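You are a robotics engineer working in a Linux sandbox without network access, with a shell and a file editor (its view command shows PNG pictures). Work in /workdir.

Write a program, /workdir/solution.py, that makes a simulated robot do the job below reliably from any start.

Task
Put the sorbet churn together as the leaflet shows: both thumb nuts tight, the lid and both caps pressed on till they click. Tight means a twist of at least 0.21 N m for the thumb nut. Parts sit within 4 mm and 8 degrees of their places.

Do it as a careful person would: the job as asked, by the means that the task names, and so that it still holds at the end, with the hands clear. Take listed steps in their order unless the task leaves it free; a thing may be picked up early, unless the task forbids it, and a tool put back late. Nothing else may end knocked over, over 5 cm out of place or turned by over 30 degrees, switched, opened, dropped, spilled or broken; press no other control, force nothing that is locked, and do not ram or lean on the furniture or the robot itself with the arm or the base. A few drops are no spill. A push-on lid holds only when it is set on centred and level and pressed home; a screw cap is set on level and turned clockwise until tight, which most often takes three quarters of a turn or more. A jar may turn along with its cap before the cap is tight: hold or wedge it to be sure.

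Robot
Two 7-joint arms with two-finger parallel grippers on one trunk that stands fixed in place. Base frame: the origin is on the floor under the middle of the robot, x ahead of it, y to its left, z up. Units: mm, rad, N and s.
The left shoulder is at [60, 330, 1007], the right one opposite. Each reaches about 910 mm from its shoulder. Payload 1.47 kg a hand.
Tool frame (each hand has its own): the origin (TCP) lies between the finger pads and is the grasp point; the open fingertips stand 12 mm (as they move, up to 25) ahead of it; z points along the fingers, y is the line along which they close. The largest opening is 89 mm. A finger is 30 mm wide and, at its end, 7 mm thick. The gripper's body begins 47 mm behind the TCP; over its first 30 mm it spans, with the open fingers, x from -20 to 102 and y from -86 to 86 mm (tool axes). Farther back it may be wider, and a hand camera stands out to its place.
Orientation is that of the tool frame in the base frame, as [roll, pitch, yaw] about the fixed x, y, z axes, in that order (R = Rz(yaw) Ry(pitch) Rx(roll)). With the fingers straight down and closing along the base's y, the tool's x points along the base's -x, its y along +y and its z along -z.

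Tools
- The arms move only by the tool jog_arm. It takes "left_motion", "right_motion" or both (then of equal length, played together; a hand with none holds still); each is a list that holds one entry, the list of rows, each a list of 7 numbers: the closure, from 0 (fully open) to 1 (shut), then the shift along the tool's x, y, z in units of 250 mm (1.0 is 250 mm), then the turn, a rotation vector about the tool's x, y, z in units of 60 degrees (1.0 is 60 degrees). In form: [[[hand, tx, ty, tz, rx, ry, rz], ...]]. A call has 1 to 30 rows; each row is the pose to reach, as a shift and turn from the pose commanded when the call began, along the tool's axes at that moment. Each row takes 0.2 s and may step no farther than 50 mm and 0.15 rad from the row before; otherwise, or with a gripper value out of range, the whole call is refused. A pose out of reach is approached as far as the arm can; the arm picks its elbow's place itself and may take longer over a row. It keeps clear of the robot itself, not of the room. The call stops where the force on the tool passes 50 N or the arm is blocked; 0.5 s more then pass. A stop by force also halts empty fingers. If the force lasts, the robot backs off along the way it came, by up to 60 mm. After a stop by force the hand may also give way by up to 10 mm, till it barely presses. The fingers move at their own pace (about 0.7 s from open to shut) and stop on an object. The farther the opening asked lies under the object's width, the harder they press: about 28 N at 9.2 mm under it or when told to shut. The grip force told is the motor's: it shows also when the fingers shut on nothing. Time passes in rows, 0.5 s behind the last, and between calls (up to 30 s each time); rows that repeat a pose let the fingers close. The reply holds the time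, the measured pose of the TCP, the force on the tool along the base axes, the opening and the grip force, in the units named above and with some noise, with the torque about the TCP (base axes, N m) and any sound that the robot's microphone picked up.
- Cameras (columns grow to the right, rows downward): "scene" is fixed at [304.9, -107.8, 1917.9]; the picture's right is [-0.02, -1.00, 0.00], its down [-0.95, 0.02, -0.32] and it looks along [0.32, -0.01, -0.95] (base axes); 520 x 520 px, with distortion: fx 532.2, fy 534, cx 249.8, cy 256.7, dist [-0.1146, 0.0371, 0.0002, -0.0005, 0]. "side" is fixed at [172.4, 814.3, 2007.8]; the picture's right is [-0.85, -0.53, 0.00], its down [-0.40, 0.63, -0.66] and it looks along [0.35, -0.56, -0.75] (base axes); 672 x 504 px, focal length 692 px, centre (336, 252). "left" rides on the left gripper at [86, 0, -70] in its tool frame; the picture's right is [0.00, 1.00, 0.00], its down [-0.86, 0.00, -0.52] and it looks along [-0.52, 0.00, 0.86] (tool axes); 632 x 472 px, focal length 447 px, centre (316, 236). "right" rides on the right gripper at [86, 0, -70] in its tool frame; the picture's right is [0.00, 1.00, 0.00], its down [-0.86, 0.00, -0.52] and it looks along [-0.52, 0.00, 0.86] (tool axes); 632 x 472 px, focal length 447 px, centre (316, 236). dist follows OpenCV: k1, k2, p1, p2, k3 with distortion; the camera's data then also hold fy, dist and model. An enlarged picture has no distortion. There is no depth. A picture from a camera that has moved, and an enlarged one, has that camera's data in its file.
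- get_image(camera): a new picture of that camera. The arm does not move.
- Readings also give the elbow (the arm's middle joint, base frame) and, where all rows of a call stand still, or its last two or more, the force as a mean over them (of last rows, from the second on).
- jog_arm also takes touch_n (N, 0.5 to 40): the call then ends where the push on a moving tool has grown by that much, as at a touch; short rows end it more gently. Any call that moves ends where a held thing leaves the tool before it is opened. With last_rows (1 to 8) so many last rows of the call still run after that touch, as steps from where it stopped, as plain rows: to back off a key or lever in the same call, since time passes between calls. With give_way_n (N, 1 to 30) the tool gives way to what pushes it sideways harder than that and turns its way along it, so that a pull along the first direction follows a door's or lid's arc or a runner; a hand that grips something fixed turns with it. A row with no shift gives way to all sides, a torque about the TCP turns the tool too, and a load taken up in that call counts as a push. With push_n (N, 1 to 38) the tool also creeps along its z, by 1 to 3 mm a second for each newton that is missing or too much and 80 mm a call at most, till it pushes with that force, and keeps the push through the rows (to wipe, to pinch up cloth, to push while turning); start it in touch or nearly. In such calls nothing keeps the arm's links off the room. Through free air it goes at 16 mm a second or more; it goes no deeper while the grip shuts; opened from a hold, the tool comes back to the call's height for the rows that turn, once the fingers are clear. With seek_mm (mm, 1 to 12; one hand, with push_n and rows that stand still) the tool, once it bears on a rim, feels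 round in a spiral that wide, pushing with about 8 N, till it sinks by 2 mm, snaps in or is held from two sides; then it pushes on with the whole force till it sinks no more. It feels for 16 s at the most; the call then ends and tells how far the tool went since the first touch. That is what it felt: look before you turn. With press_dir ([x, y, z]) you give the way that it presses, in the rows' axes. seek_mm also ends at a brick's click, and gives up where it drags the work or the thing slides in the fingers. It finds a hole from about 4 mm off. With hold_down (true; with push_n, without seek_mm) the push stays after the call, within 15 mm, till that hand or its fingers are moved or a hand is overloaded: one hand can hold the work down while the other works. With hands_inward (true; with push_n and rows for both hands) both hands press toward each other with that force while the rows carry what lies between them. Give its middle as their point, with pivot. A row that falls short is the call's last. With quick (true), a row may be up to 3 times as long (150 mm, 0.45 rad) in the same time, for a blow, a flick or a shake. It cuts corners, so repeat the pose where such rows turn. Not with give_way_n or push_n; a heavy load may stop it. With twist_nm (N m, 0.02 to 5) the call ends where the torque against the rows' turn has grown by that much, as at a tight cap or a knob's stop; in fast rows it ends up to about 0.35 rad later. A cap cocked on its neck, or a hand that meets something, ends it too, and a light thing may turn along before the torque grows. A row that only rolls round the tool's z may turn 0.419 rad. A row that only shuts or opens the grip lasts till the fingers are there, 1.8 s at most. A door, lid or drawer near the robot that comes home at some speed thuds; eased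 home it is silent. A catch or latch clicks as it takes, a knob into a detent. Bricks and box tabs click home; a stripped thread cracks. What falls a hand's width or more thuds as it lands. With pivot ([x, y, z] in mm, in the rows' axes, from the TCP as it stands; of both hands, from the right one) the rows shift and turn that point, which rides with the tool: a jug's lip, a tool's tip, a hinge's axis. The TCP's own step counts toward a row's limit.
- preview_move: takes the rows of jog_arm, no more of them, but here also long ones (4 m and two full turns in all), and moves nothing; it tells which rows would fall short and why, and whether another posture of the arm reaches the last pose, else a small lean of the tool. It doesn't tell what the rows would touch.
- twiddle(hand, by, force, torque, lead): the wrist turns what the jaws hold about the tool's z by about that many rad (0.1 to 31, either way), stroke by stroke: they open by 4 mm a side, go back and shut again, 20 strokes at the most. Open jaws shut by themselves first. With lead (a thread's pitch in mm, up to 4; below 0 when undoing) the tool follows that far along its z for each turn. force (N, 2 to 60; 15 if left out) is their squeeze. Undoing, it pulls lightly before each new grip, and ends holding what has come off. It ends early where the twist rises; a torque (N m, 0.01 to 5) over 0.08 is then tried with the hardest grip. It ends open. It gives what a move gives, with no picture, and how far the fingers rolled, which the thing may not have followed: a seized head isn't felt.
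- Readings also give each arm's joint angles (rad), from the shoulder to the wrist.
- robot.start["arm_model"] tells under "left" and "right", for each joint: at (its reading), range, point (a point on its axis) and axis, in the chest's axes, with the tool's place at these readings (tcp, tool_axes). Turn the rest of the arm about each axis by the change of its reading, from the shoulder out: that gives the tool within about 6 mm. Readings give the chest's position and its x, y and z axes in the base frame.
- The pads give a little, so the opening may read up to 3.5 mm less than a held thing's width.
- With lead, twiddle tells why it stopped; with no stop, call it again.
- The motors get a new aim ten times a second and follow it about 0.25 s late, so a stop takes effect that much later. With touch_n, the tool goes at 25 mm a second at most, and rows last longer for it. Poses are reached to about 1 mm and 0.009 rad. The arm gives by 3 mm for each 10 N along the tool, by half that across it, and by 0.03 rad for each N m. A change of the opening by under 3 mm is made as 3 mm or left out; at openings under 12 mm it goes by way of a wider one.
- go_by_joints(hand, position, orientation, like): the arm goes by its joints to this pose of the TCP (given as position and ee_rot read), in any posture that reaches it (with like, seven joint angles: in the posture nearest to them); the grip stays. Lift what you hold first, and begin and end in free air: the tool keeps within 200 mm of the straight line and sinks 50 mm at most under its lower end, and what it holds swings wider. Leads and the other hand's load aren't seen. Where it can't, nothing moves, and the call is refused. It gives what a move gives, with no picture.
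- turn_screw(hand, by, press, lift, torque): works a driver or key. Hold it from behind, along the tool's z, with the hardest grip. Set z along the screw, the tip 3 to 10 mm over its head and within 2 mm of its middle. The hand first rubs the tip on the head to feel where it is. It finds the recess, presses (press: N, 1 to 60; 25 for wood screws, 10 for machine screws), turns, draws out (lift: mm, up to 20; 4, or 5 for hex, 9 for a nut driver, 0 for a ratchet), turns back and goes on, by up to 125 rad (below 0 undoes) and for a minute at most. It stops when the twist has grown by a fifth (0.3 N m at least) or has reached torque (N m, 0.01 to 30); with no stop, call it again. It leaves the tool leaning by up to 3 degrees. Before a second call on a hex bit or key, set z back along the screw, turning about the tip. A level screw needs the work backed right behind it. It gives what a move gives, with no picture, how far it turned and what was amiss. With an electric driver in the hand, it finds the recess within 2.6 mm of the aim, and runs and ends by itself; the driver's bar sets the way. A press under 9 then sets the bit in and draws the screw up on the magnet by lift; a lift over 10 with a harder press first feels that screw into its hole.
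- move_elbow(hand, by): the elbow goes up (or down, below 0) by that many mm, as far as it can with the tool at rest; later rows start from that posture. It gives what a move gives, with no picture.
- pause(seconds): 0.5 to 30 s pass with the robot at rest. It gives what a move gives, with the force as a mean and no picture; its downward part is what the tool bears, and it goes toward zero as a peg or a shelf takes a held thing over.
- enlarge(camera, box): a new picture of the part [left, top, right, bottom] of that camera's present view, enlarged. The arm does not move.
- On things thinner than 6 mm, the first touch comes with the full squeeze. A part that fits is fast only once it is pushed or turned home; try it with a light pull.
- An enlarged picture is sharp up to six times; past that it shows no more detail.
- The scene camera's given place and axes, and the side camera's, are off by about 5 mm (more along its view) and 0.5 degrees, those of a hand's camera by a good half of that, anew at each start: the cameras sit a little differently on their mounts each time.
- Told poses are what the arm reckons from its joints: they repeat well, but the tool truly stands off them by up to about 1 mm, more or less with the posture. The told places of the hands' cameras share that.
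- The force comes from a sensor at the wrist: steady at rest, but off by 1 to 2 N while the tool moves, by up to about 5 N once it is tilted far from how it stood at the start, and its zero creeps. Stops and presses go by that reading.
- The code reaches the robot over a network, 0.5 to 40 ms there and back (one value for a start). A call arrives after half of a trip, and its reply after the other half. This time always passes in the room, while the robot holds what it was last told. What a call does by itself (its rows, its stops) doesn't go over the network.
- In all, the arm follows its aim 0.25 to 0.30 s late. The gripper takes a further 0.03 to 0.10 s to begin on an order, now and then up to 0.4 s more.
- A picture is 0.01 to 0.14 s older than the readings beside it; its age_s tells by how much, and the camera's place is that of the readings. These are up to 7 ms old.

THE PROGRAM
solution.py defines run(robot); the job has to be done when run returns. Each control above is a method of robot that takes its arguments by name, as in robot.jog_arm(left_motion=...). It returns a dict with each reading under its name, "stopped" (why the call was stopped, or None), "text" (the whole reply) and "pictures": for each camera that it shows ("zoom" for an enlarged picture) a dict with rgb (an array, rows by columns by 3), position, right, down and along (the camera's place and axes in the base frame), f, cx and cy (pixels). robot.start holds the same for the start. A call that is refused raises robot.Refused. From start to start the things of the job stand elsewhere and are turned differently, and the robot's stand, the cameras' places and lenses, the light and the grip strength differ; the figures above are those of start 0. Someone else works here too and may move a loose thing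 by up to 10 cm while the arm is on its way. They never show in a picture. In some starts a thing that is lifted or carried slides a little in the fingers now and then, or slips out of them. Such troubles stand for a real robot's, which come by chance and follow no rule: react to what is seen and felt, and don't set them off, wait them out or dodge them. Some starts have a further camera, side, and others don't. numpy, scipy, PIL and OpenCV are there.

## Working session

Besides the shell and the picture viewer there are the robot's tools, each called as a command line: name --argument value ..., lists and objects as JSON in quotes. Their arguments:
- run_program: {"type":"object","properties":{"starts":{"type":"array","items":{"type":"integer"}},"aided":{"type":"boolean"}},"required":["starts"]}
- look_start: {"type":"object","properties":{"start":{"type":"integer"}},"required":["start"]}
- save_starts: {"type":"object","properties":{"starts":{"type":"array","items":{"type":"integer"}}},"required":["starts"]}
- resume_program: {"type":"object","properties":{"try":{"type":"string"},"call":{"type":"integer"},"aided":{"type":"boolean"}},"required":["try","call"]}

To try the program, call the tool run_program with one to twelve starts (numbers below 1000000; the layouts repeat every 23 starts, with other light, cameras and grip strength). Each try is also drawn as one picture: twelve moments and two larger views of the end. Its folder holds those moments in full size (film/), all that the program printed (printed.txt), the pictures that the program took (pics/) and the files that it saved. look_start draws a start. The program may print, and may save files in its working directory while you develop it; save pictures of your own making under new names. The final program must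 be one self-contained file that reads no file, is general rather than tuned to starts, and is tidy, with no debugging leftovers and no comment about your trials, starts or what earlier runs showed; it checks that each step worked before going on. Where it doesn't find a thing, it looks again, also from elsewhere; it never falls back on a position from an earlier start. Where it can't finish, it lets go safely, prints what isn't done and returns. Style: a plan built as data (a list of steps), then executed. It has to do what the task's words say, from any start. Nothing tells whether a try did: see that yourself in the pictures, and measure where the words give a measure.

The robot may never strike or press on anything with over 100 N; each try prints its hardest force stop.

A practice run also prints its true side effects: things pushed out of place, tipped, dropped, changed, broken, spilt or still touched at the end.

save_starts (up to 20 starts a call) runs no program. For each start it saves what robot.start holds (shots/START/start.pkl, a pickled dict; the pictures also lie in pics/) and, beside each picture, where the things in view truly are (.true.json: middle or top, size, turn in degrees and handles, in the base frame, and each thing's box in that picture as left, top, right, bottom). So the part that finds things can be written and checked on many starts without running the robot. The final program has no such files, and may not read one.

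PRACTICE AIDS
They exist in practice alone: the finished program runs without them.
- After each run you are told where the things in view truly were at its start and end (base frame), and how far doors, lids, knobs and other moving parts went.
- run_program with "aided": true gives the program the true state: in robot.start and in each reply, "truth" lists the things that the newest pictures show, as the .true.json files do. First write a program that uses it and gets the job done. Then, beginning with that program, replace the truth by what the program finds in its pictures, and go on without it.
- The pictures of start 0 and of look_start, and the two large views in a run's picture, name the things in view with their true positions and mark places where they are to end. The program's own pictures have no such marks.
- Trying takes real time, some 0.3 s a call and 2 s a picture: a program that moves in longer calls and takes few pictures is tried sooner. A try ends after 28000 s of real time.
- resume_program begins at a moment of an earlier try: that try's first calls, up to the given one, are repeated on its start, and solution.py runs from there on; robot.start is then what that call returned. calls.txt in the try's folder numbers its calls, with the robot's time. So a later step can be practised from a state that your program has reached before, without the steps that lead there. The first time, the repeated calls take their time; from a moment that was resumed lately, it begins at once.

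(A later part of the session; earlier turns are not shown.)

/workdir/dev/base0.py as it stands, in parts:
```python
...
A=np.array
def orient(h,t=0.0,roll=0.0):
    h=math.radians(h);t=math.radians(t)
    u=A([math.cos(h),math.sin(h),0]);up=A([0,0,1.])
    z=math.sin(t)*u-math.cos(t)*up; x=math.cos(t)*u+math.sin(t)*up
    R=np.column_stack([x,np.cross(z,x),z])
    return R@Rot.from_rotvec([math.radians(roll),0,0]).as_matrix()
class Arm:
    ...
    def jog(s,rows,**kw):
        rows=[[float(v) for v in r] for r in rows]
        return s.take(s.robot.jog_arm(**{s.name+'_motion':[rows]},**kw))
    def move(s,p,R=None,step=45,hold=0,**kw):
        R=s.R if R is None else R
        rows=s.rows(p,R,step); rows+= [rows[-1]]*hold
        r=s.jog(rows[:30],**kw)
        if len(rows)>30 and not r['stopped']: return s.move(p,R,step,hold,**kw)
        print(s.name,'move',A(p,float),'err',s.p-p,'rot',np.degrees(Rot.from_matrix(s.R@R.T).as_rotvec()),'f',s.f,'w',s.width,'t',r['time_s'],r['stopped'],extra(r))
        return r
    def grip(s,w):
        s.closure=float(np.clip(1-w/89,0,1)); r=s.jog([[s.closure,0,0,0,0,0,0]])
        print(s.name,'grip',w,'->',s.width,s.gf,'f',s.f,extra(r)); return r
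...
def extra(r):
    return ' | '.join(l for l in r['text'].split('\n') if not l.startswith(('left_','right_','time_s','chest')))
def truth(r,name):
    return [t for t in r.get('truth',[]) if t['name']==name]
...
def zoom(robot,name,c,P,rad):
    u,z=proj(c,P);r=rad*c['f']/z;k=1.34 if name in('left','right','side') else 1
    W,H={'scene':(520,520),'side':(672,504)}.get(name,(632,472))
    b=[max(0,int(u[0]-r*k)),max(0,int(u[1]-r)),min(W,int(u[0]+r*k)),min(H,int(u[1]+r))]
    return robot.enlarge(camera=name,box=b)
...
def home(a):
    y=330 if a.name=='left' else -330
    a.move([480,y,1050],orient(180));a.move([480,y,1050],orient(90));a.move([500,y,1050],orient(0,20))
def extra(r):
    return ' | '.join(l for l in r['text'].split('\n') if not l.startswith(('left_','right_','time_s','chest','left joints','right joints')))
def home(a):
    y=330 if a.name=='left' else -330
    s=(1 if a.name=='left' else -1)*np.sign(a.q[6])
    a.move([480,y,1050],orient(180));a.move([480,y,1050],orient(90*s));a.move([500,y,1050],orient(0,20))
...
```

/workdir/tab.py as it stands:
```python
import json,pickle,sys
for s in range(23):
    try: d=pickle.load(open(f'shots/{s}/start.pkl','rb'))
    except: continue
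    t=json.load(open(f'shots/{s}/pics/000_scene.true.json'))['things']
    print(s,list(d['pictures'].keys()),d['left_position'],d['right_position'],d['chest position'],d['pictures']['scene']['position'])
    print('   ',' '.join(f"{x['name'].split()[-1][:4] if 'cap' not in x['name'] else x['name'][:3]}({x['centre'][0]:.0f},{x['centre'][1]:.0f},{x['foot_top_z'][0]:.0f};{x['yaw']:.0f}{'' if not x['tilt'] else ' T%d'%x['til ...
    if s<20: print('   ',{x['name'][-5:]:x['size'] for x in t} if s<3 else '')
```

```bash
cd /workdir; python3 mont.py /tmp/a.png 4 0.6 runs/002_start0/pics/0{01,02,03,04,05,06,07,08,09,10,11}_zoom.png; cat mont.py; python3 tab.py | grep -v "^    {" | sed -n 31,62p
```

```text
import sys
from PIL import Image
def mont(files,out,cols=2,scale=1.0):
    ims=[Image.open(f).convert('RGB') for f in files]
    w=max(i.width for i in ims);h=max(i.height for i in ims)
    rows=(len(ims)+cols-1)//cols
    M=Image.new('RGB',(w*cols,h*rows))
    for k,i in enumerate(ims): M.paste(i,((k%cols)*w,(k//cols)*h))
    if scale!=1: M=M.resize((int(M.width*scale),int(M.height*scale)),Image.LANCZOS)
    M.save(out)
if __name__=='__main__':
    mont(sys.argv[4:],sys.argv[1],int(sys.argv[2]),float(sys.argv[3]))
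11 ['scene', 'right', 'left', 'side'] [449.2, 113.3, 1044.9] [305.8, -646.2, 1044.4] [0.1, -0.0, 1006.9] [ 635.6  -61.5 2318.9]
    tub(595,-118,740;-98) cani(820,-474,744;-65) pack(648,-378,744;25) pack(669,-423,744;25) pack(690,-469,744;25) pack(711,-514,744;25) padd(767,-361,744;-65) bar(770,160,744;-90) cran(611,138,744;86) grip(671,181,744;-175) lid(680,260,744;-90) nut(832,143,740;-40) nut(588,210,744;-11) red(710,52,744;-90) gre(648,65,744;-90) tray(688,170,740;-90)
    
12 ['scene', 'right', 'left', 'side'] [335.4, 620.6, 1087.8] [376.7, -108.0, 1105.8] [-0.0, 0.1, 1006.9] [ 597.3  275.1 1963.6]
    tub(682,43,740;-157) cani(721,-318,744;-89) pack(603,-160,744;1) pack(604,-210,744;1) pack(605,-260,744;1) pack(606,-310,744;1) padd(719,-193,744;-89) bar(770,310,744;-90) cran(596,296,744;-90) grip(653,310,744;-90) lid(653,416,744;-156) nut(853,337,740;-88) nut(710,260,744;-90) red(710,202,744;-90) gre(648,215,744;-90)
    
13 ['scene', 'right', 'left', 'side'] [487.1, 620.5, 1036.1] [308.4, -644.4, 1085.6] [0.0, -0.1, 1007.1] [ 672.8  131.2 2104.2]
    tub(654,-131,740;-171) cani(733,-469,744;-93) pack(627,-303,744;-3) pack(624,-353,744;-3) pack(621,-403,744;-3) pack(619,-453,744;-3) padd(740,-344,744;-93) bar(770,160,744;-90) cran(596,146,744;-90) grip(642,120,744;163) lid(620,266,744;91) nut(682,183,744;1) nut(855,198,740;176) red(710,52,744;-90) gre(648,65,744;-90)
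    
14 ['scene', 'right', 'left', 'side'] [423.2, 186.8, 1066.4] [268.7, -537.0, 1064.4] [-0.1, 0.2, 1006.8] [ 387.2 -127.4 1963.9]
    tub(632,-47,740;-91) cani(738,-402,744;-99) pack(651,-225,744;-9) pack(643,-274,744;-9) pack(635,-324,744;-9) pack(626,-373,744;-9) padd(759,-278,744;-99) bar(784,303,744;-70) cran(625,231,744;-70) grip(673,291,744;137) lid(666,367,744;-70) nut(583,318,744;-39) nut(716,229,744;13) red(764,181,744;-70) gre(702,173,744;-70) tray(704,285,740;-70)
    
15 ['scene', 'right', 'left', 'side'] [453.5, 664.0, 1073.0] [265.7, -539.9, 1021.2] [-0.1, -0.1, 1007.1] [ 216.9  136.5 2007.3]
    tub(682,-56,740;10) cani(719,-387,744;-89) pack(602,-228,744;1) pack(603,-278,744;1) pack(603,-328,744;1) pack(604,-378,744;1) padd(718,-262,744;-89) bar(770,210,744;-90) cran(598,170,744;89) grip(825,200,740;30) lid(619,329,743;-75 T2) nut(641,231,744;-169) nut(824,252,740;89) red(710,102,744;-90) gre(648,115,744;-90)
    
16 ['scene', 'right', 'left', 'side'] [370.9, 582.5, 1071.2] [260.2, -544.5, 1116.0] [0.1, -0.1, 1007.1] [ 391.6  159.9 2037.7]
    tub(699,-80,740;89) cani(751,-423,744;-80) pack(611,-284,744;10) pack(620,-334,744;10) pack(628,-383,744;10) pack(636,-432,744;10) padd(730,-300,744;-80) bar(773,203,744;-88) cran(600,181,744;-88) grip(640,221,744;129) lid(679,299,744;-88) nut(690,153,744;46) nut(598,302,744;76) red(718,92,744;-88) gre(655,103,744;-88)
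    
17 ['scene', 'right', 'left', 'side'] [441.8, 677.3, 994.6] [272.3, -532.6, 1106.5] [0.3, 0.1, 1007.1] [ 267.5   27.5 2051.3]
    tub(730,-9,740;-87) cani(725,-386,744;-95) pack(623,-217,744;-5) pack(619,-266,744;-5) pack(615,-316,744;-5) pack(611,-366,744;-5) padd(735,-261,744;-95) bar(770,260,744;-90) cran(642,239,744;84) grip(706,284,744;-164) lid(624,373,744;123) nut(856,322,740;141) nut(710,210,744;-90) red(710,152,744;-90) gre(648,165,744;-90)
    
18 ['scene', 'right', 'left', 'side'] [452.5, 230.3, 1016.5] [421.3, -191.2, 1033.9] [-0.1, 0.1, 1007.1] [ 399.7   31.5 1802.1]
    tub(697,32,740;170) cani(783,-326,744;-74) pack(629,-203,744;16) pack(643,-251,744;16) pack(656,-299,744;16) pack(670,-348,744;16) padd(750,-206,744;-74) bar(770,310,744;-90) cran(609,306,744;174) grip(659,254,744;-130) lid(616,410,744;34) nut(849,277,740;-71) nut(710,260,744;-90) red(710,202,744;-90) gre(648,215,744;-90) tray(688,320,740;-90)
    
19 ['scene', 'right', 'left', 'side'] [404.8, 222.6, 1080.9] [434.9, -158.6, 1042.7] [-0.0, -0.1, 1006.9] [ 722.7   74.1 1831.3]
    tub(665,-33,740;-14) cani(749,-360,744;-89) pack(630,-203,744;1) pack(631,-253,744;1) pack(633,-303,744;1) pack(634,-353,744;1) padd(746,-235,744;-89) bar(784,262,744;-91) cran(609,219,744;-89) grip(609,370,744;110) lid(696,364,744;-91) nut(658,259,744;-41) nut(732,272,744;-155) red(721,156,744;-91) gre(659,170,744;-91) tray(698,-301,740;-89)
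    
```

View /tmp/a.png

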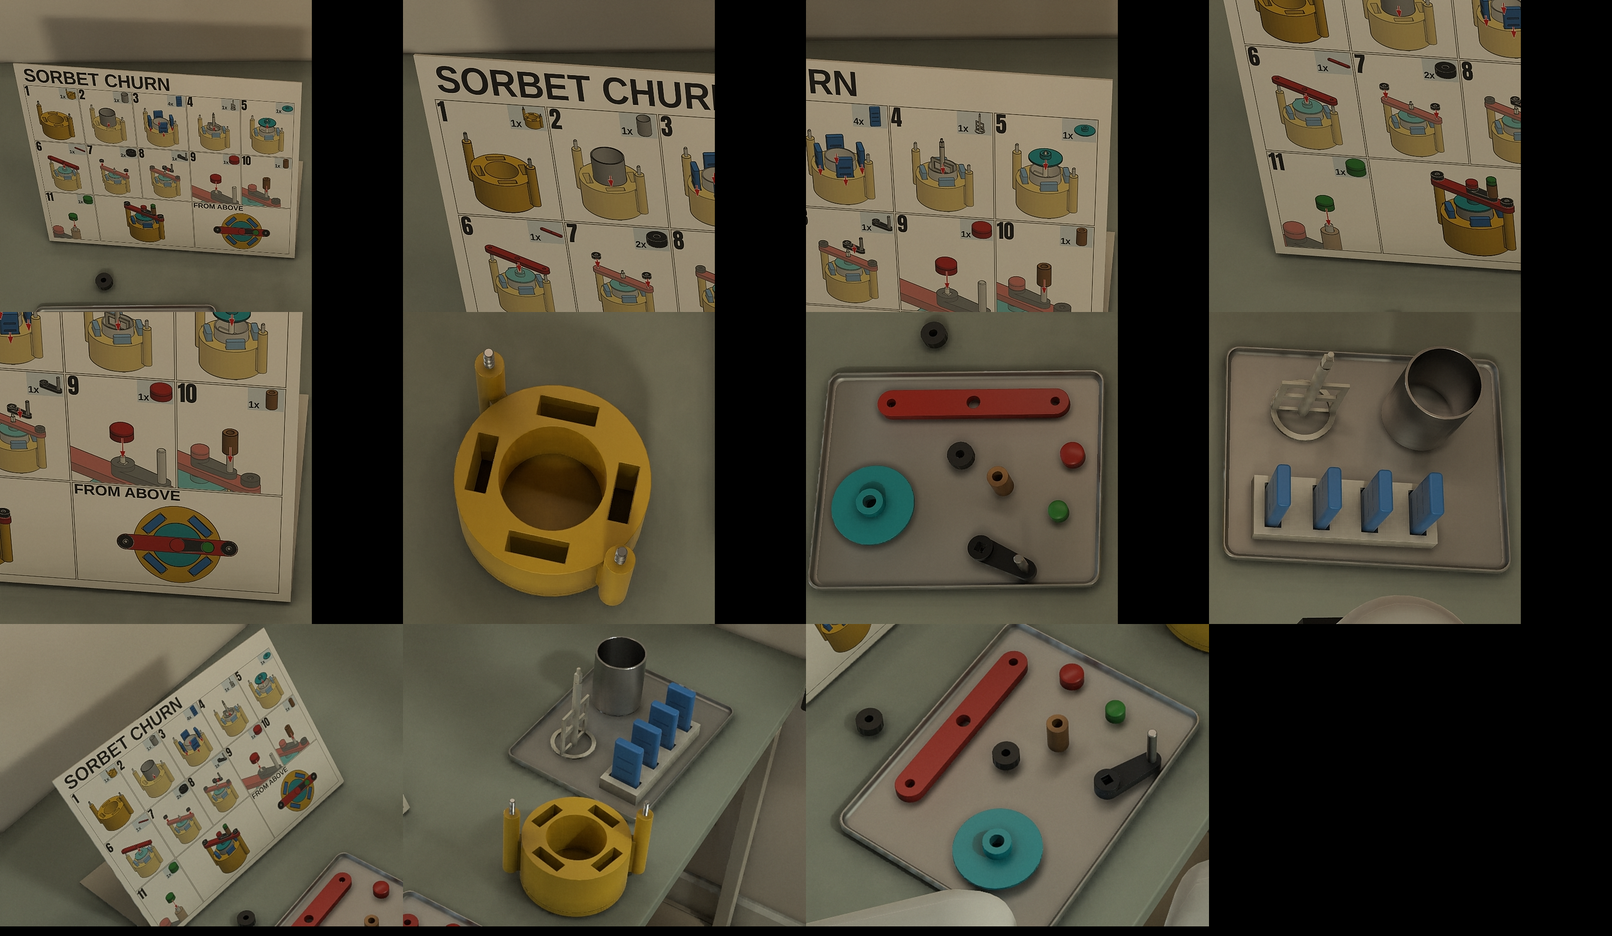

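```bash
cd /workdir/dev; cat > e4.py <<'E'
def tip(w): return math.sqrt(55**2-(w/2-9.035)**2)-30.04
def tr(robot,name,cam='scene'):
    r=robot.get_image(camera=cam); t=truth(r,name)
    for x in t: print('   truth',x['name'],x['centre'],x['yaw'],x['tilt'],x['foot_top_z'])
    return t
def settle(a,p,R,n=2):
    for i in range(n): a.move(p,R,hold=1)
def down(a,dz,touch,step=4,**kw):
    rows=a.rows(a.p-[0,0,dz],a.R,step=step)
    r=a.jog(rows[:30],touch_n=touch,**kw); print('  down',a.p,'f',a.f,'tq',a.tq,'w',a.width,r['time_s'],r['stopped'],extra(r)); return r
def push(a,n,rows=8,**kw):
    d=a.R.T@A([0,0,-1.])
    r=a.jog([[a.closure,0,0,0,0,0,0]]*rows,push_n=n,press_dir=[float(v) for v in d],**kw); print('  push',n,kw,a.p,'f',a.f,'tq',a.tq,'w',a.width,r['time_s'],r['stopped'],extra(r)); return r
def pick(a,xy,ztip,w,h,t=0,open_=None,lift=1000):
    R=orient(h,t); p=A([*xy,ztip])-R[:,2]*0+A([0,0,0.])
    p=A([*xy,ztip+tip(w)*math.cos(math.radians(t))+16*math.sin(math.radians(t))])
    a.grip(open_ or min(89,w+16))
    a.move([p[0]-30,p[1],lift],R); a.move(p+[0,0,60],R); settle(a,p+[0,0,40],R,1); down(a,40,8,step=10)
    a.grip(0); a.move(a.p+[0,0,30],R); held=a.p-[0,0,30]
    a.move([a.p[0]-15,a.p[1],min(lift,900)],R); return held,R
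def run(robot):
    L=Arm(robot,'left');Rr=Arm(robot,'right')
    home(L);home(Rr)
    L.move([340,380,1080],orient(0))
    for p,h,t in (([600,-200,950],0,0),([650,-100,900],20,15),([650,-100,880],20,15),([651,-100,880],20,15),([651,-100.5,880],20,15),([651,-100.5,880],21,15),([560,-300,950],90,0)):
        settle(Rr,p,orient(h,t),3)
    r=robot.get_image(camera='right');print(r.keys(),r['pictures']['right'].keys())
    a=Rr
    held,R=pick(a,(738,-402),824,80,0,10)
    tr(robot,'steel canister'); print(a.p)
    dz=held[2]-744
    a.move([690,-380,1030],R);a.move([632,-47,1030],R);settle(a,[632,-47,834+dz],R)
    down(a,90,6,step=5); push(a,10)
    a.grip(89); a.move([a.p[0],a.p[1],1000],R)
    tr(robot,'steel canister');tr(robot,'churn tub')
    for (xy,yaw) in (((651,-225),-91+45),((643,-274),-91+135),((635,-324),-91+225),((626,-373),-91+315)):
        held,R=pick(a,xy,744+78,44,81,0,lift=950)
        dz=held[2]-744
        c=A([632,-47])+55.3*A([math.cos(math.radians(yaw)),math.sin(math.radians(yaw))])
        h=(yaw+90)%180-90
        a.move([a.p[0],a.p[1],1020],R);R=orient(h);a.move([*c,1020],R);settle(a,[*c,830+dz],R)
        down(a,90,6,step=5)
        if a.p[2]-dz>770: push(a,10,seek_mm=4)
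        print('SEAT',a.p[2]-dz-740)
        a.grip(56);a.move([a.p[0],a.p[1],950],R)
    held,R=pick(a,(759,-278),744+106,12.5,0,15,lift=1000)
    dz=held[2]-744
    a.move([680,-278,1080],R);R=orient(8,15);a.move([632,-47,1080],R);settle(a,[632,-47,862+dz],R)
    down(a,120,6,step=5)
    if a.p[2]-dz>770: push(a,10,seek_mm=4)
    print('SEAT',a.p[2]-dz-740)
    a.grip(40);a.move([a.p[0],a.p[1],1000],R);a.move([340,-380,1080],orient(0))
    r=robot.get_image(camera='side')
    for x in r['truth']: print('   truth',x['name'],x['centre'],x['yaw'],x['tilt'],x['foot_top_z'])
    zoom(robot,'side',r['pictures']['side'],[632,-47,820],120)
E
cat base0.py e4.py > ../solution.py
```

```text
(no output)
```

run_program --starts '[14]' --aided true

```text
start 14: the program ran to its end; ended at 196 s after 126 calls; force stops 0; side effects: none; picture: runs/006_start14/film.png
truly, at the start (base frame, mm): churn tub middle [632.0, -47.0, 818.0], turned -91.0 degrees; steel canister middle [738.0, -402.0, 794.0], turned -99.0 degrees; freezer pack middle [651.0, -225.0, 790.0], turned -9.0 degrees; freezer pack middle [643.0, -274.0, 790.0], turned -9.0 degrees; freezer pack middle [635.0, -324.0, 790.0], turned -9.0 degrees; freezer pack middle [626.0, -373.0, 790.0], turned -9.0 degrees; churn paddle middle [759.0, -278.0, 821.0], turned -99.0 degrees; cross bar middle [784.0, 303.0, 750.0], turned -70.0 degrees; crank middle [625.0, 231.0, 772.0], turned -70.0 degrees; wooden grip middle [673.0, 291.0, 762.0], turned 137.0 degrees; canister lid middle [666.0, 367.0, 755.0], turned -70.0 degrees; thumb nut middle [583.0, 318.0, 751.0], turned -39.0 degrees; thumb nut middle [716.0, 229.0, 751.0], turned 13.0 degrees; red hub cap middle [764.0, 181.0, 751.0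], turned -70.0 degrees; green grip cap middle [702.0, 173.0, 751.0], turned -70.0 degrees; baking tray middle [704.0, 285.0, 746.0], turned -70.0 degrees
truly, at the end (base frame, mm): churn tub middle [632.0, -47.0, 818.0], turned -91.0 degrees; steel canister middle [632.0, -47.0, 804.0], turned -99.0 degrees; freezer pack middle [670.0, -86.0, 800.0], turned -137.0 degrees; freezer pack middle [671.0, -10.0, 800.0], turned -47.0 degrees; freezer pack middle [594.0, -8.0, 800.0], turned -137.0 degrees; freezer pack middle [592.0, -85.0, 800.0], turned -47.0 degrees; churn paddle middle [631.0, -47.0, 835.0], turned -91.0 degrees; cross bar middle [784.0, 303.0, 750.0], turned -70.0 degrees; crank middle [625.0, 231.0, 772.0], turned -70.0 degrees; wooden grip middle [673.0, 291.0, 762.0], turned 137.0 degrees; canister lid middle [666.0, 367.0, 755.0], turned -70.0 degrees; thumb nut middle [583.0, 318.0, 751.0], turned -39.0 degrees; thumb nut middle [716.0, 229.0, 751.0], turned 13.0 degrees; red hub cap middle [764.0, 181.0, 751.0], turned -70.0 degrees; green grip cap middle [702.0, 173.0, 751.0], turned -70.0 degrees
 [0.  0.4 0. ] tq [-0.03  0.   -0.01] w 28.8 175.7 None 
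right grip 0 -> 12.4 24.9 f [ 0.1  0.3 -0.1] 
right move [ 759.5 -278.4  908.6] err [ 0.   0.3 -0.1] rot [-0.09  0.1  -0.02] f [ 0.   0.3 -0.6] w 12.4 t 178.2 None 
right move [ 744.5 -278.1  900. ] err [-0.7  0.2 -0.5] rot [-0.2   0.1  -0.05] f [-0.1  0.  -0.7] w 12.4 t 179.0 None 
right move [ 680. -278. 1080.] err [ 0.3 -0.6  0.9] rot [-0.02 -0.13 -0.01] f [ 0.3  0.8 -0.2] w 12.4 t 180.7 None 
right move [ 632.  -47. 1080.] err [-0.5 -1.6  0.1] rot [ 0.07  0.11 -0.18] f [ 0.   0.3 -0.4] w 12.4 t 183.2 None 
right move [632.  -47.  996.5] err [ 0.2  1.1 -0.1] rot [0.09 0.   0.33] f [-0.1  0.  -0.6] w 12.4 t 185.1 None 
right move [632.  -47.  996.5] err [ 0.2  0.1 -0.2] rot [ 0.09  0.   -0.18] f [ 0.1  0.3 -0.5] w 12.4 t 186.1 None 
  down [632.2 -46.5 892.8] f [-0.1  0.6  0.4] tq [ 0.01 -0.08  0.  ] w 12.4 191.5 stopped in row 24 (right hand): the force on the tool changed by as much as was asked; the commanded pose now lies on the row's line, as far along as the tool got stopped in row 24 (right hand): the force on the tool changed by as much as was asked; the commanded pose now lies on the row's line, as far along as the tool got
SEAT 18.299999999999955
right grip 40 -> 40.0 0.1 f [-0.1  0.4  0. ] 
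right move [ 632.   -46.8 1000. ] err [-0.5  0.4 -0.3] rot [-0.01  0.28 -0.03] f [ 0.1  0.4 -0.8] w 40.0 t 193.6 None 
right move [ 340. -380. 1080.] err [0.  0.2 0.7] rot [ 0.32 -0.52  0.  ] f [ 0.1  0.3 -0.3] w 40.0 t 196.3 None 
   truth churn tub [632.0, -47.0, 818.0] -91.0 0 [740.0, 896.0]
   truth steel canister [632.0, -47.0, 804.0] -99.0 0 [754.0, 854.0]
   truth freezer pack [670.0, -86.0, 800.0] -137.0 0 [754.0, 846.0]
   truth freezer pack [671.0, -10.0, 800.0] -47.0 0 [754.0, 846.0]
   truth freezer pack [594.0, -8.0, 800.0] -137.0 0 [754.0, 846.0]
   truth freezer pack [592.0, -85.0, 800.0] -47.0 0 [754.0, 846.0]
   truth churn paddle [631.0, -47.0, 835.0] -91.0 0 [758.0, 911.0]
   truth cross bar [784.0, 303.0, 750.0] -70.0 0 [744.0, 756.0]
   truth crank [625.0, 231.0, 772.0] -70.0 0 [744.0, 800.0]
   truth wooden grip [673.0, 291.0, 762.0] 137.0 0 [744.0, 780.0]
   truth canister lid [666.0, 367.0, 755.0] -70.0 0 [744.0, 766.0]
   truth thumb nut [583.0, 318.0, 751.0] -39.0 0 [744.0, 759.0]
   truth thumb nut [716.0, 229.0, 751.0] 13.0 0 [744.0, 759.0]
   truth red hub cap [764.0, 181.0, 751.0] -70.0 0 [744.0, 759.0]
   truth green grip cap [702.0, 173.0, 751.0] -70.0 0 [744.0, 759.0]
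```

```bash
cd /workdir; cut -c1-230 runs/006_start14/printed.txt | head -125; ls runs/006_start14/pics | tail -3; tail -3 runs/006_start14/calls.txt
```

```text
left move [ 480.  330. 1050.] err [0.  0.6 0.1] rot [-0.09  0.11 -0.09] f [ 0.  -0.1 -0.1] w 88.8 t 1.4 None 
left move [ 480.  330. 1050.] err [ 0.3 -0.5  0.5] rot [-0.    0.09  0.1 ] f [-0.5  0.5 -0.3] w 88.8 t 4.4 None 
left move [ 500.  330. 1050.] err [ 0.   0.4 -0.9] rot [0.19 0.   0.18] f [-0.1  0.5 -0.6] w 88.8 t 7.3 None 
right move [ 480. -330. 1050.] err [-0.5 -0.4  0.8] rot [-0.02  0.   -0.02] f [-0.1 -0.1 -0.1] w 88.8 t 10.1 None 
right move [ 480. -330. 1050.] err [ 0.7  1.  -0.2] rot [ 0.    0.09 -0.13] f [-0.1  0.   0.1] w 88.8 t 13.8 None 
right move [ 500. -330. 1050.] err [-0.2 -0.6  0. ] rot [-0.09 -0.11  0.2 ] f [-0.3  0.1  0.1] w 88.8 t 16.7 None 
left move [ 340.  380. 1080.] err [ 0.2  0.1 -0.4] rot [ 0.09 -0.4  -0.29] f [ 0.4  0.2 -0.5] w 88.8 t 18.1 None 
right move [ 600. -200.  950.] err [0.4 0.8 0. ] rot [ 0.09 -0.17 -0.23] f [-0.2  0.  -0.1] w 88.8 t 20.0 None 
right move [ 600. -200.  950.] err [-0.2 -0.7 -0.2] rot [-0.09  0.29  0.29] f [-0.2  0.  -0.2] w 88.8 t 20.9 None 
right move [ 600. -200.  950.] err [-0.5  0.5 -0.1] rot [ 0.09 -0.17 -0.23] f [ 0.   0.3 -0.2] w 88.8 t 21.9 None 
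right move [ 650. -100.  900.] err [-0.1  0.   0.6] rot [-0.02 -0.02  0.1 ] f [0.  0.1 0.2] w 88.8 t 23.4 None 
right move [ 650. -100.  900.] err [-0.3  0.   0.3] rot [-0.02 -0.02 -0.01] f [0.  0.1 0. ] w 88.8 t 24.3 None 
right move [ 650. -100.  900.] err [ 0.7  0.4 -0.5] rot [-0.02 -0.02  0.1 ] f [-0.2  0.2 -0.1] w 88.8 t 25.3 None 
right move [ 650. -100.  880.] err [-0.4 -0.1 -0.2] rot [-0.06  0.09  0.1 ] f [-0.2  0.1 -0.1] w 88.8 t 26.2 None 
right move [ 650. -100.  880.] err [-0.3 -0.1  0.2] rot [-0.02 -0.02  0.1 ] f [-0.3  0.1 -0.2] w 88.8 t 27.2 None 
right move [ 650. -100.  880.] err [0.6 0.1 0. ] rot [ 0.03  0.   -0.4 ] f [-0.1  0.2 -0.1] w 88.8 t 28.1 None 
right move [ 651. -100.  880.] err [-0.4  0.2  0. ] rot [-0.03 -0.02  0.1 ] f [-0.1  0.4 -0.1] w 88.8 t 29.1 None 
right move [ 651. -100.  880.] err [-0.4  0.2  0. ] rot [-0.03 -0.02  0.1 ] f [-0.1  0.3 -0.3] w 88.8 t 30.0 None 
right move [ 651. -100.  880.] err [ 1.  -0.6 -0.3] rot [-0.03 -0.02  0.1 ] f [-0.1  0.3 -0.3] w 88.8 t 30.9 None 
right move [ 651.  -100.5  880. ] err [ 0.  -0.2 -0.2] rot [-0.03 -0.02  0.1 ] f [-0.3  0.2 -0.3] w 88.8 t 31.9 None 
right move [ 651.  -100.5  880. ] err [ 0.   0.1 -0.1] rot [ 0.45  0.15 -0.45] f [-0.1  0.2 -0.3] w 88.8 t 32.8 None 
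right move [ 651.  -100.5  880. ] err [0.1 0.1 0. ] rot [-0.03 -0.02  0.1 ] f [-0.2  0.3  0. ] w 88.8 t 33.8 None 
right move [ 651.  -100.5  880. ] err [-0.8 -0.2  0.3] rot [ 0.03  0.   -0.08] f [-0.1  0.3  0.1] w 88.8 t 34.7 None 
right move [ 651.  -100.5  880. ] err [0.  0.1 0.1] rot [ 0.03  0.   -0.08] f [-0.1  0.2 -0.1] w 88.8 t 35.6 None 
right move [ 651.  -100.5  880. ] err [0.  0.1 0.1] rot [ 0.03  0.   -0.08] f [-0.3  0.3  0. ] w 88.8 t 36.6 None 
right move [ 560. -300.  950.] err [ 0.9 -0.2  0.9] rot [-0.4   0.09  0.3 ] f [ 0.3  0.3 -0.5] w 88.8 t 39.1 None 
right move [ 560. -300.  950.] err [-0.1 -0.4  0.1] rot [ 0.17 -0.21 -0.33] f [ 0.   0.2 -0.2] w 88.8 t 40.1 None 
right move [ 560. -300.  950.] err [-0.1  0.7  0.1] rot [0.11 0.32 0.3 ] f [-0.1  0.  -0.1] w 88.8 t 41.0 None 
dict_keys(['stopped', 'text', 'taken', 'truth', 'pictures']) dict_keys(['position', 'right', 'down', 'along', 'f', 'cx', 'cy', 'age_s', 'rgb'])
right grip 89 -> 88.8 0.0 f [-0.1  0.1 -0.2] 
right move [ 708. -402. 1000.] err [0.5 0.1 0.5] rot [-0.32 -0.2  -0.17] f [0.  0.1 0.2] w 88.8 t 44.9 None 
right move [ 738.   -402.    901.96] err [-0.1  -0.5   0.84] rot [0.2  0.2  0.44] f [-0.2  0.2 -0.1] w 88.8 t 46.8 None 
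right move [ 738.   -402.    881.96] err [-0.4   0.1  -0.66] rot [ 0.02 -0.2  -0.11] f [-0.3  0.1 -0.3] w 88.8 t 47.8 None 
  down [ 737.8 -401.9  841.2] f [0. 0. 0.] tq [0.01 0.01 0.01] w 88.8 49.9 None 
right grip 0 -> 78.9 25.0 f [-0.8 -0.3  1.6] 
right move [ 738.6 -401.6  871.9] err [-1.5  0.4 -4.3] rot [-0.03  0.2  -0.01] f [-0.2  0.1 -3.6] w 78.9 t 52.9 None 
right move [ 722.1 -401.2  900. ] err [-0.6  0.1 -1. ] rot [-0.03  0.2  -0.01] f [-0.4  0.2 -3.7] w 78.9 t 53.6 None 
   truth steel canister [722.0, -401.0, 852.0] -99.0 0 [801.0, 902.0]
[ 721.5 -401.1  899. ]
right move [ 690. -380. 1030.] err [0.7 0.1 3.9] rot [-0.02 -0.2  -0.  ] f [-0.3  0.3 -1.7] w 78.9 t 55.2 None 
right move [ 632.  -47. 1030.] err [ 1.1 -0.2  1.1] rot [ 0.2  -0.2  -0.08] f [-0.1  0.1 -1.7] w 78.9 t 57.5 None 
right move [632.  -47.  927.6] err [-0.5 -0.6 -0.2] rot [ 0.03  0.09 -0.11] f [-0.1  0.2 -1.8] w 78.9 t 59.0 None 
right move [632.  -47.  927.6] err [ 0.5  0.8 -0.4] rot [ 0.03  0.09 -0.11] f [-0.1  0.  -1.8] w 78.9 t 60.0 None 
  down [632.3 -46.3 851.9] f [-0.4 -0.1  0. ] tq [-0.06 -0.07 -0.01] w 78.9 64.2 stopped in row 18 (right hand): the force on the tool changed by as much as was asked; the commanded pose now lies on the row's line, as far along as
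  push 10 {} [632.3 -46.2 851.8] f [-4.8 -2.7  8.5] tq [-0.12  0.09  0.01] w 78.9 66.3 None 
right grip 89 -> 88.3 0.1 f [-0.2  0.4  0. ] 
right move [ 632.2  -46.3 1000. ] err [-0.7  0.1 -7. ] rot [ 0.03  0.09 -0.11] f [-0.1  0.  -0.6] w 88.3 t 69.5 None 
   truth steel canister [633.0, -46.0, 804.0] -100.0 0 [754.0, 854.0]
   truth churn tub [632.0, -47.0, 818.0] -91.0 0 [740.0, 896.0]
right grip 60 -> 59.6 0.0 f [-0.1  0.2  0. ] 
right move [ 621. -225.  950.] err [ 0.9 -0.3  0.2] rot [-0.01 -0.09  0.07] f [ 0.2  0.1 -0.3] w 59.6 t 73.2 None 
right move [ 651.   -225.    905.41] err [ 0.7  -0.1   0.39] rot [-0.01 -0.09  0.02] f [0.2 0.3 0.5] w 59.6 t 74.2 None 
right move [ 651.   -225.    885.41] err [-0.6  -0.2  -0.71] rot [-0.01 -0.09  0.02] f [-0.2  0.1  0.1] w 59.6 t 75.1 None 
  down [ 650.3 -225.1  845.3] f [-0.1 -0.1  0. ] tq [ 0.03 -0.02  0.01] w 59.6 77.3 None 
right grip 0 -> 43.9 24.8 f [ 0.  -0.1  0. ] 
right move [ 650.3 -225.1  875.5] err [ 0.1 -0.3 -0.2] rot [-0.01 -0.09 -0.1 ] f [-0.1  0.2 -0.2] w 43.9 t 79.6 None 
right move [ 635.4 -225.4  900. ] err [ 0.4 -0.2 -0.3] rot [-0.1   0.11  0.47] f [-0.2  0.  -0.5] w 43.9 t 80.7 None 
right move [ 635.8 -225.6 1020. ] err [-0.6  0.3 -0.6] rot [-0.08  0.22  0.02] f [-0.1  0.1 -1. ] w 43.9 t 81.8 None 
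right move [ 670.41  -86.78 1020.  ] err [ 1.89 -0.52  1.5 ] rot [ 0.39 -0.15 -0.18] f [-0.2  0.  -0.4] w 43.9 t 85.6 None 
right move [670.41 -86.78 931.3 ] err [-0.81  0.08 -0.7 ] rot [-0.18 -0.14 -0.01] f [-0.1  0.3 -0.8] w 43.9 t 86.9 None 
right move [670.41 -86.78 931.3 ] err [-0.01  0.48  0.2 ] rot [-0.18 -0.14 -0.01] f [ 0.   0.  -0.6] w 43.9 t 87.9 None 
  down [669.9 -85.6 856.1] f [ 0.4  1.6 -0.2] tq [-0.09  0.03 -0.03] w 43.9 92.0 stopped in row 18 (right hand): the force on the tool changed by as much as was asked; the commanded pose now lies on the row's line, as far along as
SEAT 14.800000000000068
right grip 56 -> 55.2 0.0 f [1.6 2.5 1.3] 
right move [669.9 -86.  950. ] err [ 0.2 -1.1 -3.6] rot [ 0.02  0.15 -0.12] f [ 0.1  0.3 -0.6] w 55.7 t 94.0 None 
right grip 60 -> 60.0 0.0 f [-0.3  0.3 -0.2] 
right move [ 613. -274.  950.] err [ 0.8 -0.1 -0.2] rot [ 0.08 -0.22  0.19] f [0.2 0.2 0. ] w 60.0 t 98.9 None 
right move [ 643.   -274.    905.41] err [-0.3   0.5  -0.31] rot [0.03 0.2  0.02] f [-0.2  0.2 -0.1] w 59.6 t 100.0 None 
right move [ 643.   -274.    885.41] err [ 0.    0.6  -0.31] rot [0.   0.02 0.02] f [ 0.   0.1 -0.2] w 59.6 t 100.9 None 
  down [ 642.6 -273.5  844.9] f [-0.2  0.3  0.2] tq [-0.02 -0.03  0.02] w 59.6 103.1 None 
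right grip 0 -> 43.9 24.5 f [-0.1  0.2 -0.1] 
right move [ 642.5 -273.7  875.2] err [0.1 0.  0.2] rot [0.01 0.09 0.02] f [ 0.   0.1 -0.4] w 43.9 t 105.4 None 
right move [ 627.6 -273.7  900. ] err [-0.4 -1.2 -2.9] rot [ 0.1  -0.11  0.02] f [ 0.1 -0.2 -1.6] w 43.9 t 106.2 None 
right move [ 627.2 -274.9 1020. ] err [-0.3  1.3  1.9] rot [0.   0.02 0.02] f [ 0.3  0.1 -1.2] w 43.9 t 107.3 None 
right move [ 671.78   -8.59 1020.  ] err [ -5.38 -33.41   0.2 ] rot [-0.26 -0.27  4.59] f [ 0.2  0.2 -0.7] w 43.9 t 109.2 None right hand out of reach, approached as far as the arm can: row 6 (row 6: the arm is stretched; short by
right move [671.78  -8.59 931.4 ] err [-0.18 -0.01  0.3 ] rot [ 0.23  0.06 -0.17] f [ 0.1  0.2 -0.5] w 43.9 t 110.7 None 
right move [671.78  -8.59 931.4 ] err [-0.28 -0.11  0.1 ] rot [ 0.15  0.14 -0.11] f [ 0.1  0.2 -0.7] w 43.9 t 111.7 None 
  down [672.3 -10.1 855.6] f [ 0.1 -0.8 -0.5] tq [0.05 0.01 0.03] w 43.9 115.8 stopped in row 18 (right hand): the force on the tool changed by as much as was asked; the commanded pose now lies on the row's line, as far along as t
SEAT 14.200000000000045
right grip 56 -> 55.2 0.0 f [ 1.6 -2.4  1.1] 
right move [673.3 -10.5 950. ] err [-1.7  1.5 -0.9] rot [ 0.09 -0.23  0.52] f [0.  0.1 0. ] w 55.9 t 118.1 None 
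right grip 60 -> 60.0 0.1 f [0.1 0.  0.1] 
right move [ 605. -324.  950.] err [-0.7  1.3  1. ] rot [-0.01 -0.09 -0.38] f [ 0.   0.4 -0.2] w 60.0 t 121.7 None 
right move [ 635.   -324.    905.41] err [-1.   -1.2   1.19] rot [-0.14  0.23  0.07] f [-0.1  0.1 -0.2] w 60.0 t 123.4 None 
right move [ 635.   -324.    885.41] err [-0.3   0.   -1.11] rot [0.01 0.09 0.13] f [ 0.1  0.1 -0.2] w 60.0 t 124.4 None 
  down [ 635.2 -323.9  844.8] f [-0.1  0.2  0. ] tq [-0.01 -0.02  0.01] w 60.0 126.5 None 
right grip 0 -> 43.9 24.8 f [-0.1  0.1 -0.1] 
right move [ 635.1 -323.6  874.7] err [ 0.1 -0.3 -0.6] rot [0.01 0.09 0.13] f [-0.1  0.3 -0.6] w 43.9 t 129.7 None 
right move [ 620.2 -323.9  900. ] err [ 0.2  0.5 -0.3] rot [-0.01 -0.09 -0.44] f [ 0.2  0.4 -0.6] w 43.9 t 130.6 None 
right move [ 620.4 -323.4 1020. ] err [-0.4 -0.4  0. ] rot [-0.01 -0.09  0.07] f [-0.1  0.3 -0.3] w 43.9 t 131.9 None 
right move [ 593.59   -7.22 1020.  ] err [-1.19  0.32 -0.1 ] rot [-0.1  -0.06  0.34] f [ 0.1  0.1 -0.7] w 43.9 t 135.8 None 
right move [593.59  -7.22 930.1 ] err [-0.19  0.22  0.9 ] rot [-0.14  0.15 -0.07] f [ 0.   0.2 -0.8] w 43.9 t 137.7 None 
right move [593.59  -7.22 930.1 ] err [0.61 0.12 0.  ] rot [ 0.51 -0.2  -0.07] f [ 0.2  0.3 -0.7] w 43.9 t 138.6 None 
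  down [594.4  -8.2 855.6] f [-1.7 -1.7  0.6] tq [ 0.14 -0.05 -0.03] w 43.9 142.6 stopped in row 17 (right hand): the force on the tool changed by as much as was asked; the commanded pose now lies on the row's line, as far along a
SEAT 15.5
right grip 56 -> 55.2 0.1 f [-1.  -2.   0.9] 
right move [595.   -8.4 950. ] err [-1.3  0.2 -1.7] rot [0.14 0.27 0.34] f [ 0.1  0.1 -0.9] w 55.7 t 144.7 None 
right grip 60 -> 59.6 0.0 f [ 0.1  0.1 -0.2] 
right move [ 596. -373.  950.] err [-0.3 -0.1  0.4] rot [ 0.08 -0.22 -0.1 ] f [ 0.  -0.2 -0.3] w 59.6 t 149.3 None 
right move [ 626.   -373.    905.41] err [-0.2   0.3  -0.41] rot [ 0.01  0.09 -0.1 ] f [-0.1  0.4 -0.5] w 59.6 t 150.4 None 
right move [ 626.   -373.    885.41] err [-0.2   0.   -0.01] rot [ 0.01  0.09 -0.04] f [ 0.2  0.3 -0.3] w 59.6 t 151.3 None 
  down [ 626.  -373.   845.2] f [ 0.   0.1 -0.2] tq [-0.01  0.    0.02] w 59.6 153.5 None 
right grip 0 -> 43.9 24.2 f [ 0.1  0.3 -0.1] 
right move [ 626.  -373.1  875.6] err [-1.1 -0.6 -1.2] rot [ 0.05  0.32 -0.1 ] f [ 0.   0.  -1.1] w 43.9 t 155.9 None 
right move [ 609.9 -373.7  900. ] err [0.7 0.8 1.1] rot [-0.23 -0.35  0.48] f [ 0.2  0.4 -0.8] w 43.9 t 156.8 None 
right move [ 610.6 -372.9 1020. ] err [-0.5 -0.1 -1.1] rot [0.18 0.01 0.02] f [ 0.2  0.3 -1.2] w 43.9 t 157.9 None 
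right move [ 592.22  -85.41 1020.  ] err [1.68 0.11 1.2 ] rot [-0.06  0.11 -0.11] f [ 0.   0.5 -0.6] w 43.9 t 160.0 None 
right move [592.22 -85.41 930.4 ] err [ 0.38 -0.09 -0.4 ] rot [-0.03 -0.27 -0.11] f [-0.1  0.2 -0.8] w 43.9 t 161.4 None 
right move [592.22 -85.41 930.4 ] err [0.48 0.11 0.1 ] rot [-0.13  0.27 -0.11] f [ 0.2  0.3 -0.6] w 43.9 t 162.3 None 
  down [592.1 -84.9 856.9] f [ 0.6  2.1 -0.2] tq [-0.12  0.    0.11] w 43.9 166.3 stopped in row 17 (right hand): the force on the tool changed by as much as was asked; the commanded pose now lies on the row's line, as far along a
SEAT 16.5
right grip 56 -> 55.2 0.1 f [-0.9  3.1  0.4] 
right move [591.2 -84.1 950. ] err [ 1.  -1.7 -1.4] rot [ 0.15 -0.02 -0.23] f [ 0.3  0.3 -0.7] w 55.7 t 168.4 None 
right grip 28.5 -> 28.8 0.1 f [ 0.1  0.3 -0.2] 
right move [ 729. -278. 1000.] err [-0.6  0.2  0.5] rot [ 0.09  0.22 -0.09] f [-0.1  1.  -0.3] w 28.8 t 171.5 None 
right move [ 759.   -278.    938.18] err [ 0.4  -0.5  -0.58] rot [ 0.02 -0.18  0.01] f [-0.1  0.3 -0.5] w 28.8 t 172.6 None 
right move [ 759.   -278.    918.18] err [ 0.3  -0.4   0.32] rot [ 0.02 -0.13  0.01] f [ 0.   0.2 -0.3] w 28.8 t 173.5 None 
  down [ 759.5 -278.3  878.7] f [0.  0.4 0. ] tq [-0.03  0.   -0.01] w 28.8 175.7 None 
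right grip 0 -> 12.4 24.9 f [ 0.1  0.3 -0.1] 
right move [ 759.5 -278.4  908.6] err [ 0.   0.3 -0.1] rot [-0.09  0.1  -0.02] f [ 0.   0.3 -0.6] w 12.4 t 178.2 None 
right move [ 744.5 -278.1  900. ] err [-0.7  0.2 -0.5] rot [-0.2   0.1  -0.05] f [-0.1  0.  -0.7] w 12.4 t 179.0 None 
right move [ 680. -278. 1080.] err [ 0.3 -0.6  0.9] rot [-0.02 -0.13 -0.01] f [ 0.3  0.8 -0.2] w 12.4 t 180.7 None 
right move [ 632.  -47. 1080.] err [-0.5 -1.6  0.1] rot [ 0.07  0.11 -0.18] f [ 0.   0.3 -0.4] w 12.4 t 183.2 None 
right move [632.  -47.  996.5] err [ 0.2  1.1 -0.1] rot [0.09 0.   0.33] f [-0.1  0.  -0.6] w 12.4 t 185.1 None 
right move [632.  -47.  996.5] err [ 0.2  0.1 -0.2] rot [ 0.09  0.   -0.18] f [ 0.1  0.3 -0.5] w 12.4 t 186.1 None 
154_side.png
155_zoom.json
155_zoom.png
124 196.3 s jog_arm
125 196.3 s get_image
126 196.4 s enlarge
```

```bash
cd /workdir/dev
python3 - <<'E'
s=open('e4.py').read()
s=s[:s.index('def run(robot)')]
s=s.replace('''def settle(a,p,R,n=2):
    for i in range(n): a.move(p,R,hold=1)''','''def settle(a,p,R,n=5):
    p=A(p,float);a.move(p,R,hold=1)
    for i in range(n-1):
        e=p-a.p; w=Rot.from_matrix(R@a.R.T).as_rotvec()
        if np.hypot(*e[:2])<0.3 and np.linalg.norm(w)<0.004: break
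        k=1 if np.linalg.norm(e)>2 else .5
        a.jog(a.rows(a.p+k*e,Rot.from_rotvec(k*w).as_matrix()@a.R)*2); print('   settle',a.p-p,np.degrees(Rot.from_matrix(a.R@R.T).as_rotvec()))''')
s=s.replace("r['stopped'],extra(r))","extra(r)[-330:])")
s+='''
def show(robot,c=(632,-47,860),rad=110):
    r=robot.get_image(camera='side')
    for x in r['truth']:
        if np.hypot(x['centre'][0]-c[0],x['centre'][1]-c[1])<130 and 'pack' not in x['name']: print('   truth',x['name'],x['centre'],x['yaw'],x['tilt'],x['foot_top_z'],{k:v for k,v in x.items() if k not in('name','centre','yaw','tilt','foot_top_z','size','box')})
    zoom(robot,'side',r['pictures']['side'],c,rad)
'''
open('base1.py','w').write(s)
E
cat > e5.py <<'E'
def run(robot):
    L=Arm(robot,'left');Rr=Arm(robot,'right');a=L
    held,R=pick(a,(666,367),744+11,28,0,0,lift=900)
    dz=held[2]-744
    a.move([640,300,970],R);R=orient(-20);a.move([632,-47,970],R);settle(a,[631.7,-47,914+dz],R)
    down(a,30,5,step=3);settle(a,[631.7,-47,858+dz],R);down(a,20,5,step=2);print('SEAT',a.p[2]-dz-740)
    for n in (10,15,20,25,30,35):
        r=push(a,n,rows=5);print('SEAT',a.p[2]-dz-740)
        if 'click' in r['text']: break
    a.grip(44);a.move([a.p[0],a.p[1],980],R);a.move([500,300,1000],R);show(robot)
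    held,R=pick(a,(773.7,331.2),744+2,30,-70,0,lift=900)
    dz=held[2]-744
    a.move([640,300,970],R);R=orient(-91);a.move([632.5,-17,970],R);settle(a,[632.5,-17,914+dz],R)
    robot.get_image(camera='left')
    down(a,14,5,step=3);settle(a,[632.5,-17,898+dz],R);down(a,40,5,step=2);print('SEAT',a.p[2]-dz-740)
    if a.p[2]-dz-740>135: push(a,10,seek_mm=3);print('SEAT',a.p[2]-dz-740)
    a.grip(44);a.move([a.p[0],a.p[1],980],R);a.move([500,300,1000],orient(0));show(robot)
    a.move([500,300,1001],orient(0))
E
cat base0.py base1.py e5.py > ../solution.py
```

```text
(no output)
```

resume_program --try "006_start14" --call 124 --aided true

```text
start 14: the program ran to its end; ended at 270 s after 57 calls; force stops 0; side effects: none; picture: runs/007_start14/film.png
truly, at the start (base frame, mm): churn tub middle [632.0, -47.0, 818.0], turned -91.0 degrees; steel canister middle [738.0, -402.0, 794.0], turned -99.0 degrees; freezer pack middle [651.0, -225.0, 790.0], turned -9.0 degrees; freezer pack middle [643.0, -274.0, 790.0], turned -9.0 degrees; freezer pack middle [635.0, -324.0, 790.0], turned -9.0 degrees; freezer pack middle [626.0, -373.0, 790.0], turned -9.0 degrees; churn paddle middle [759.0, -278.0, 821.0], turned -99.0 degrees; cross bar middle [784.0, 303.0, 750.0], turned -70.0 degrees; crank middle [625.0, 231.0, 772.0], turned -70.0 degrees; wooden grip middle [673.0, 291.0, 762.0], turned 137.0 degrees; canister lid middle [666.0, 367.0, 755.0], turned -70.0 degrees; thumb nut middle [583.0, 318.0, 751.0], turned -39.0 degrees; thumb nut middle [716.0, 229.0, 751.0], turned 13.0 degrees; red hub cap middle [764.0, 181.0, 751.0], turned -70.0 degrees; green grip cap middle [702.0, 173.0, 751.0], turned -70.0 degrees; baking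 tray middle [704.0, 285.0, 746.0], turned -70.0 degrees
truly, at the end (base frame, mm): churn tub middle [632.0, -47.0, 818.0], turned -91.0 degrees; steel canister middle [633.0, -48.0, 804.0], turned -99.0 degrees; freezer pack middle [670.0, -86.0, 800.0], turned -137.0 degrees; freezer pack middle [671.0, -10.0, 800.0], turned -47.0 degrees; freezer pack middle [594.0, -8.0, 800.0], turned -137.0 degrees; freezer pack middle [592.0, -85.0, 800.0], turned -47.0 degrees; churn paddle middle [632.0, -48.0, 835.0], turned -91.0 degrees; cross bar middle [633.0, -47.0, 878.0], turned -91.0 degrees; crank middle [625.0, 231.0, 772.0], turned -70.0 degrees; wooden grip middle [673.0, 291.0, 762.0], turned 137.0 degrees; canister lid middle [633.0, -48.0, 859.0], turned -89.0 degrees; thumb nut middle [583.0, 318.0, 751.0], turned -39.0 degrees; thumb nut middle [716.0, 229.0, 751.0], turned 13.0 degrees; red hub cap middle [764.0, 181.0, 751.0], turned -70.0 degrees; green grip cap middle [702.0, 173.0, 751.0], turned -70.0 degrees; baking tray middle [704.0, 285.0, 746.0], turned -70.0 degrees
   truth canister lid [633.0, -48.0, 859.0] -89.0 0 [848.0, 870.0] {}
left grip 46 -> 44.4 0.0 f [ 0.   0.  -0.1] 
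left move [743.7 331.2 900. ] err [ 0.6 -0.8  1. ] rot [-0.03  0.09 -0.36] f [ 0.6 -0.2 -0.9] w 44.4 t 242.4 None 
left move [773.7  331.2  830.64] err [0.1  0.3  0.36] rot [ 0.   -0.34  0.21] f [-0.2 -0.1 -0.2] w 44.4 t 243.5 None 
left move [773.7  331.2  810.64] err [ 0.    0.1  -0.14] rot [-0.14  0.05  0.21] f [ 0.3  0.3 -0.2] w 43.9 t 244.6 None 
  down [774.2 331.3 771.1] f [-0.3  0.2  0.1] tq [-0.03 -0.04  0.01] w 43.9 246.8 
left grip 0 -> 29.9 25.0 f [-0.3  0.1  0.1] 
left move [774.  331.3 800.7] err [ 0.2 -0.2  0.4] rot [ 0.39  0.1  -0.3 ] f [-0.2  0.  -0.3] w 29.9 t 248.6 None 
left move [759.2 331.1 900. ] err [-0.6  0.3 -0.9] rot [-0.04 -0.23  0.21] f [-0.2 -0.1 -0.6] w 29.9 t 249.8 None 
left move [640. 300. 970.] err [0.  0.8 0.9] rot [-0.14  0.05  0.1 ] f [ 0.2 -0.3 -0.1] w 29.9 t 251.3 None 
left move [632.5 -17.  970. ] err [-1.6  0.  -0.8] rot [-0.28  0.21 -0.39] f [ 0.2 -0.1 -0.7] w 29.9 t 253.6 None 
left move [632.5 -17.  941.1] err [ 0.6 -0.2  0.5] rot [ 0.28 -0.21  0.19] f [ 0.1 -0.1 -0.7] w 29.9 t 254.7 None 
   settle [ 0.7 -0.2  1. ] [ 0.28 -0.21  0.13]
   settle [-0.3  0.1  0. ] [-0.   -0.03  0.01]
   settle [-0.2  0.1  0.1] [-0.   -0.03  0.13]
  down [632.4 -16.8 927.1] f [-0.3  0.2 -0.7] tq [-0.01 -0.05  0.  ] w 29.9 259.1 
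left move [632.5 -17.  925.1] err [0.2 0.1 0.7] rot [-0.   -0.03  0.13] f [ 0.2  0.1 -0.5] w 29.9 t 260.1 None 
  down [632.9 -17.1 898.9] f [0.  0.4 0.1] tq [-0.13  0.04 -0.01] w 29.9 263.9 stopped in row 17 (left hand): the force on the tool changed by as much as was asked; the commanded pose now lies on the row's line, as far along as the tool got
SEAT 131.79999999999995
left grip 44 -> 43.9 0.1 f [ 0.   0.1 -0.3] 
left move [632.9 -17.1 980. ] err [-0.6  0.   0.3] rot [-0.06  0.09 -0.5 ] f [ 0.5  0.2 -0.5] w 43.9 t 265.8 None 
left move [ 500.  300. 1000.] err [-0.8 -0.1 -0.4] rot [-0.32  0.11  0.29] f [ 0.4 -0.3 -0.7] w 43.9 t 268.8 None 
   truth churn tub [632.0, -47.0, 818.0] -91.0 0 [740.0, 896.0] {}
   truth steel canister [633.0, -48.0, 804.0] -99.0 0 [754.0, 854.0] {}
   truth churn paddle [632.0, -48.0, 835.0] -91.0 0 [758.0, 911.0] {}
   truth cross bar [633.0, -47.0, 878.0] -91.0 0 [872.0, 884.0] {}
   truth canister lid [633.0, -48.0, 859.0] -89.0 0 [848.0, 870.0] {}
left move [ 500.  300. 1001.] err [ 0.2  0.  -0.1] rot [ 0.38 -0.17 -0.29] f [0.1 0.1 0.1] w 43.9 t 269.6 None
```

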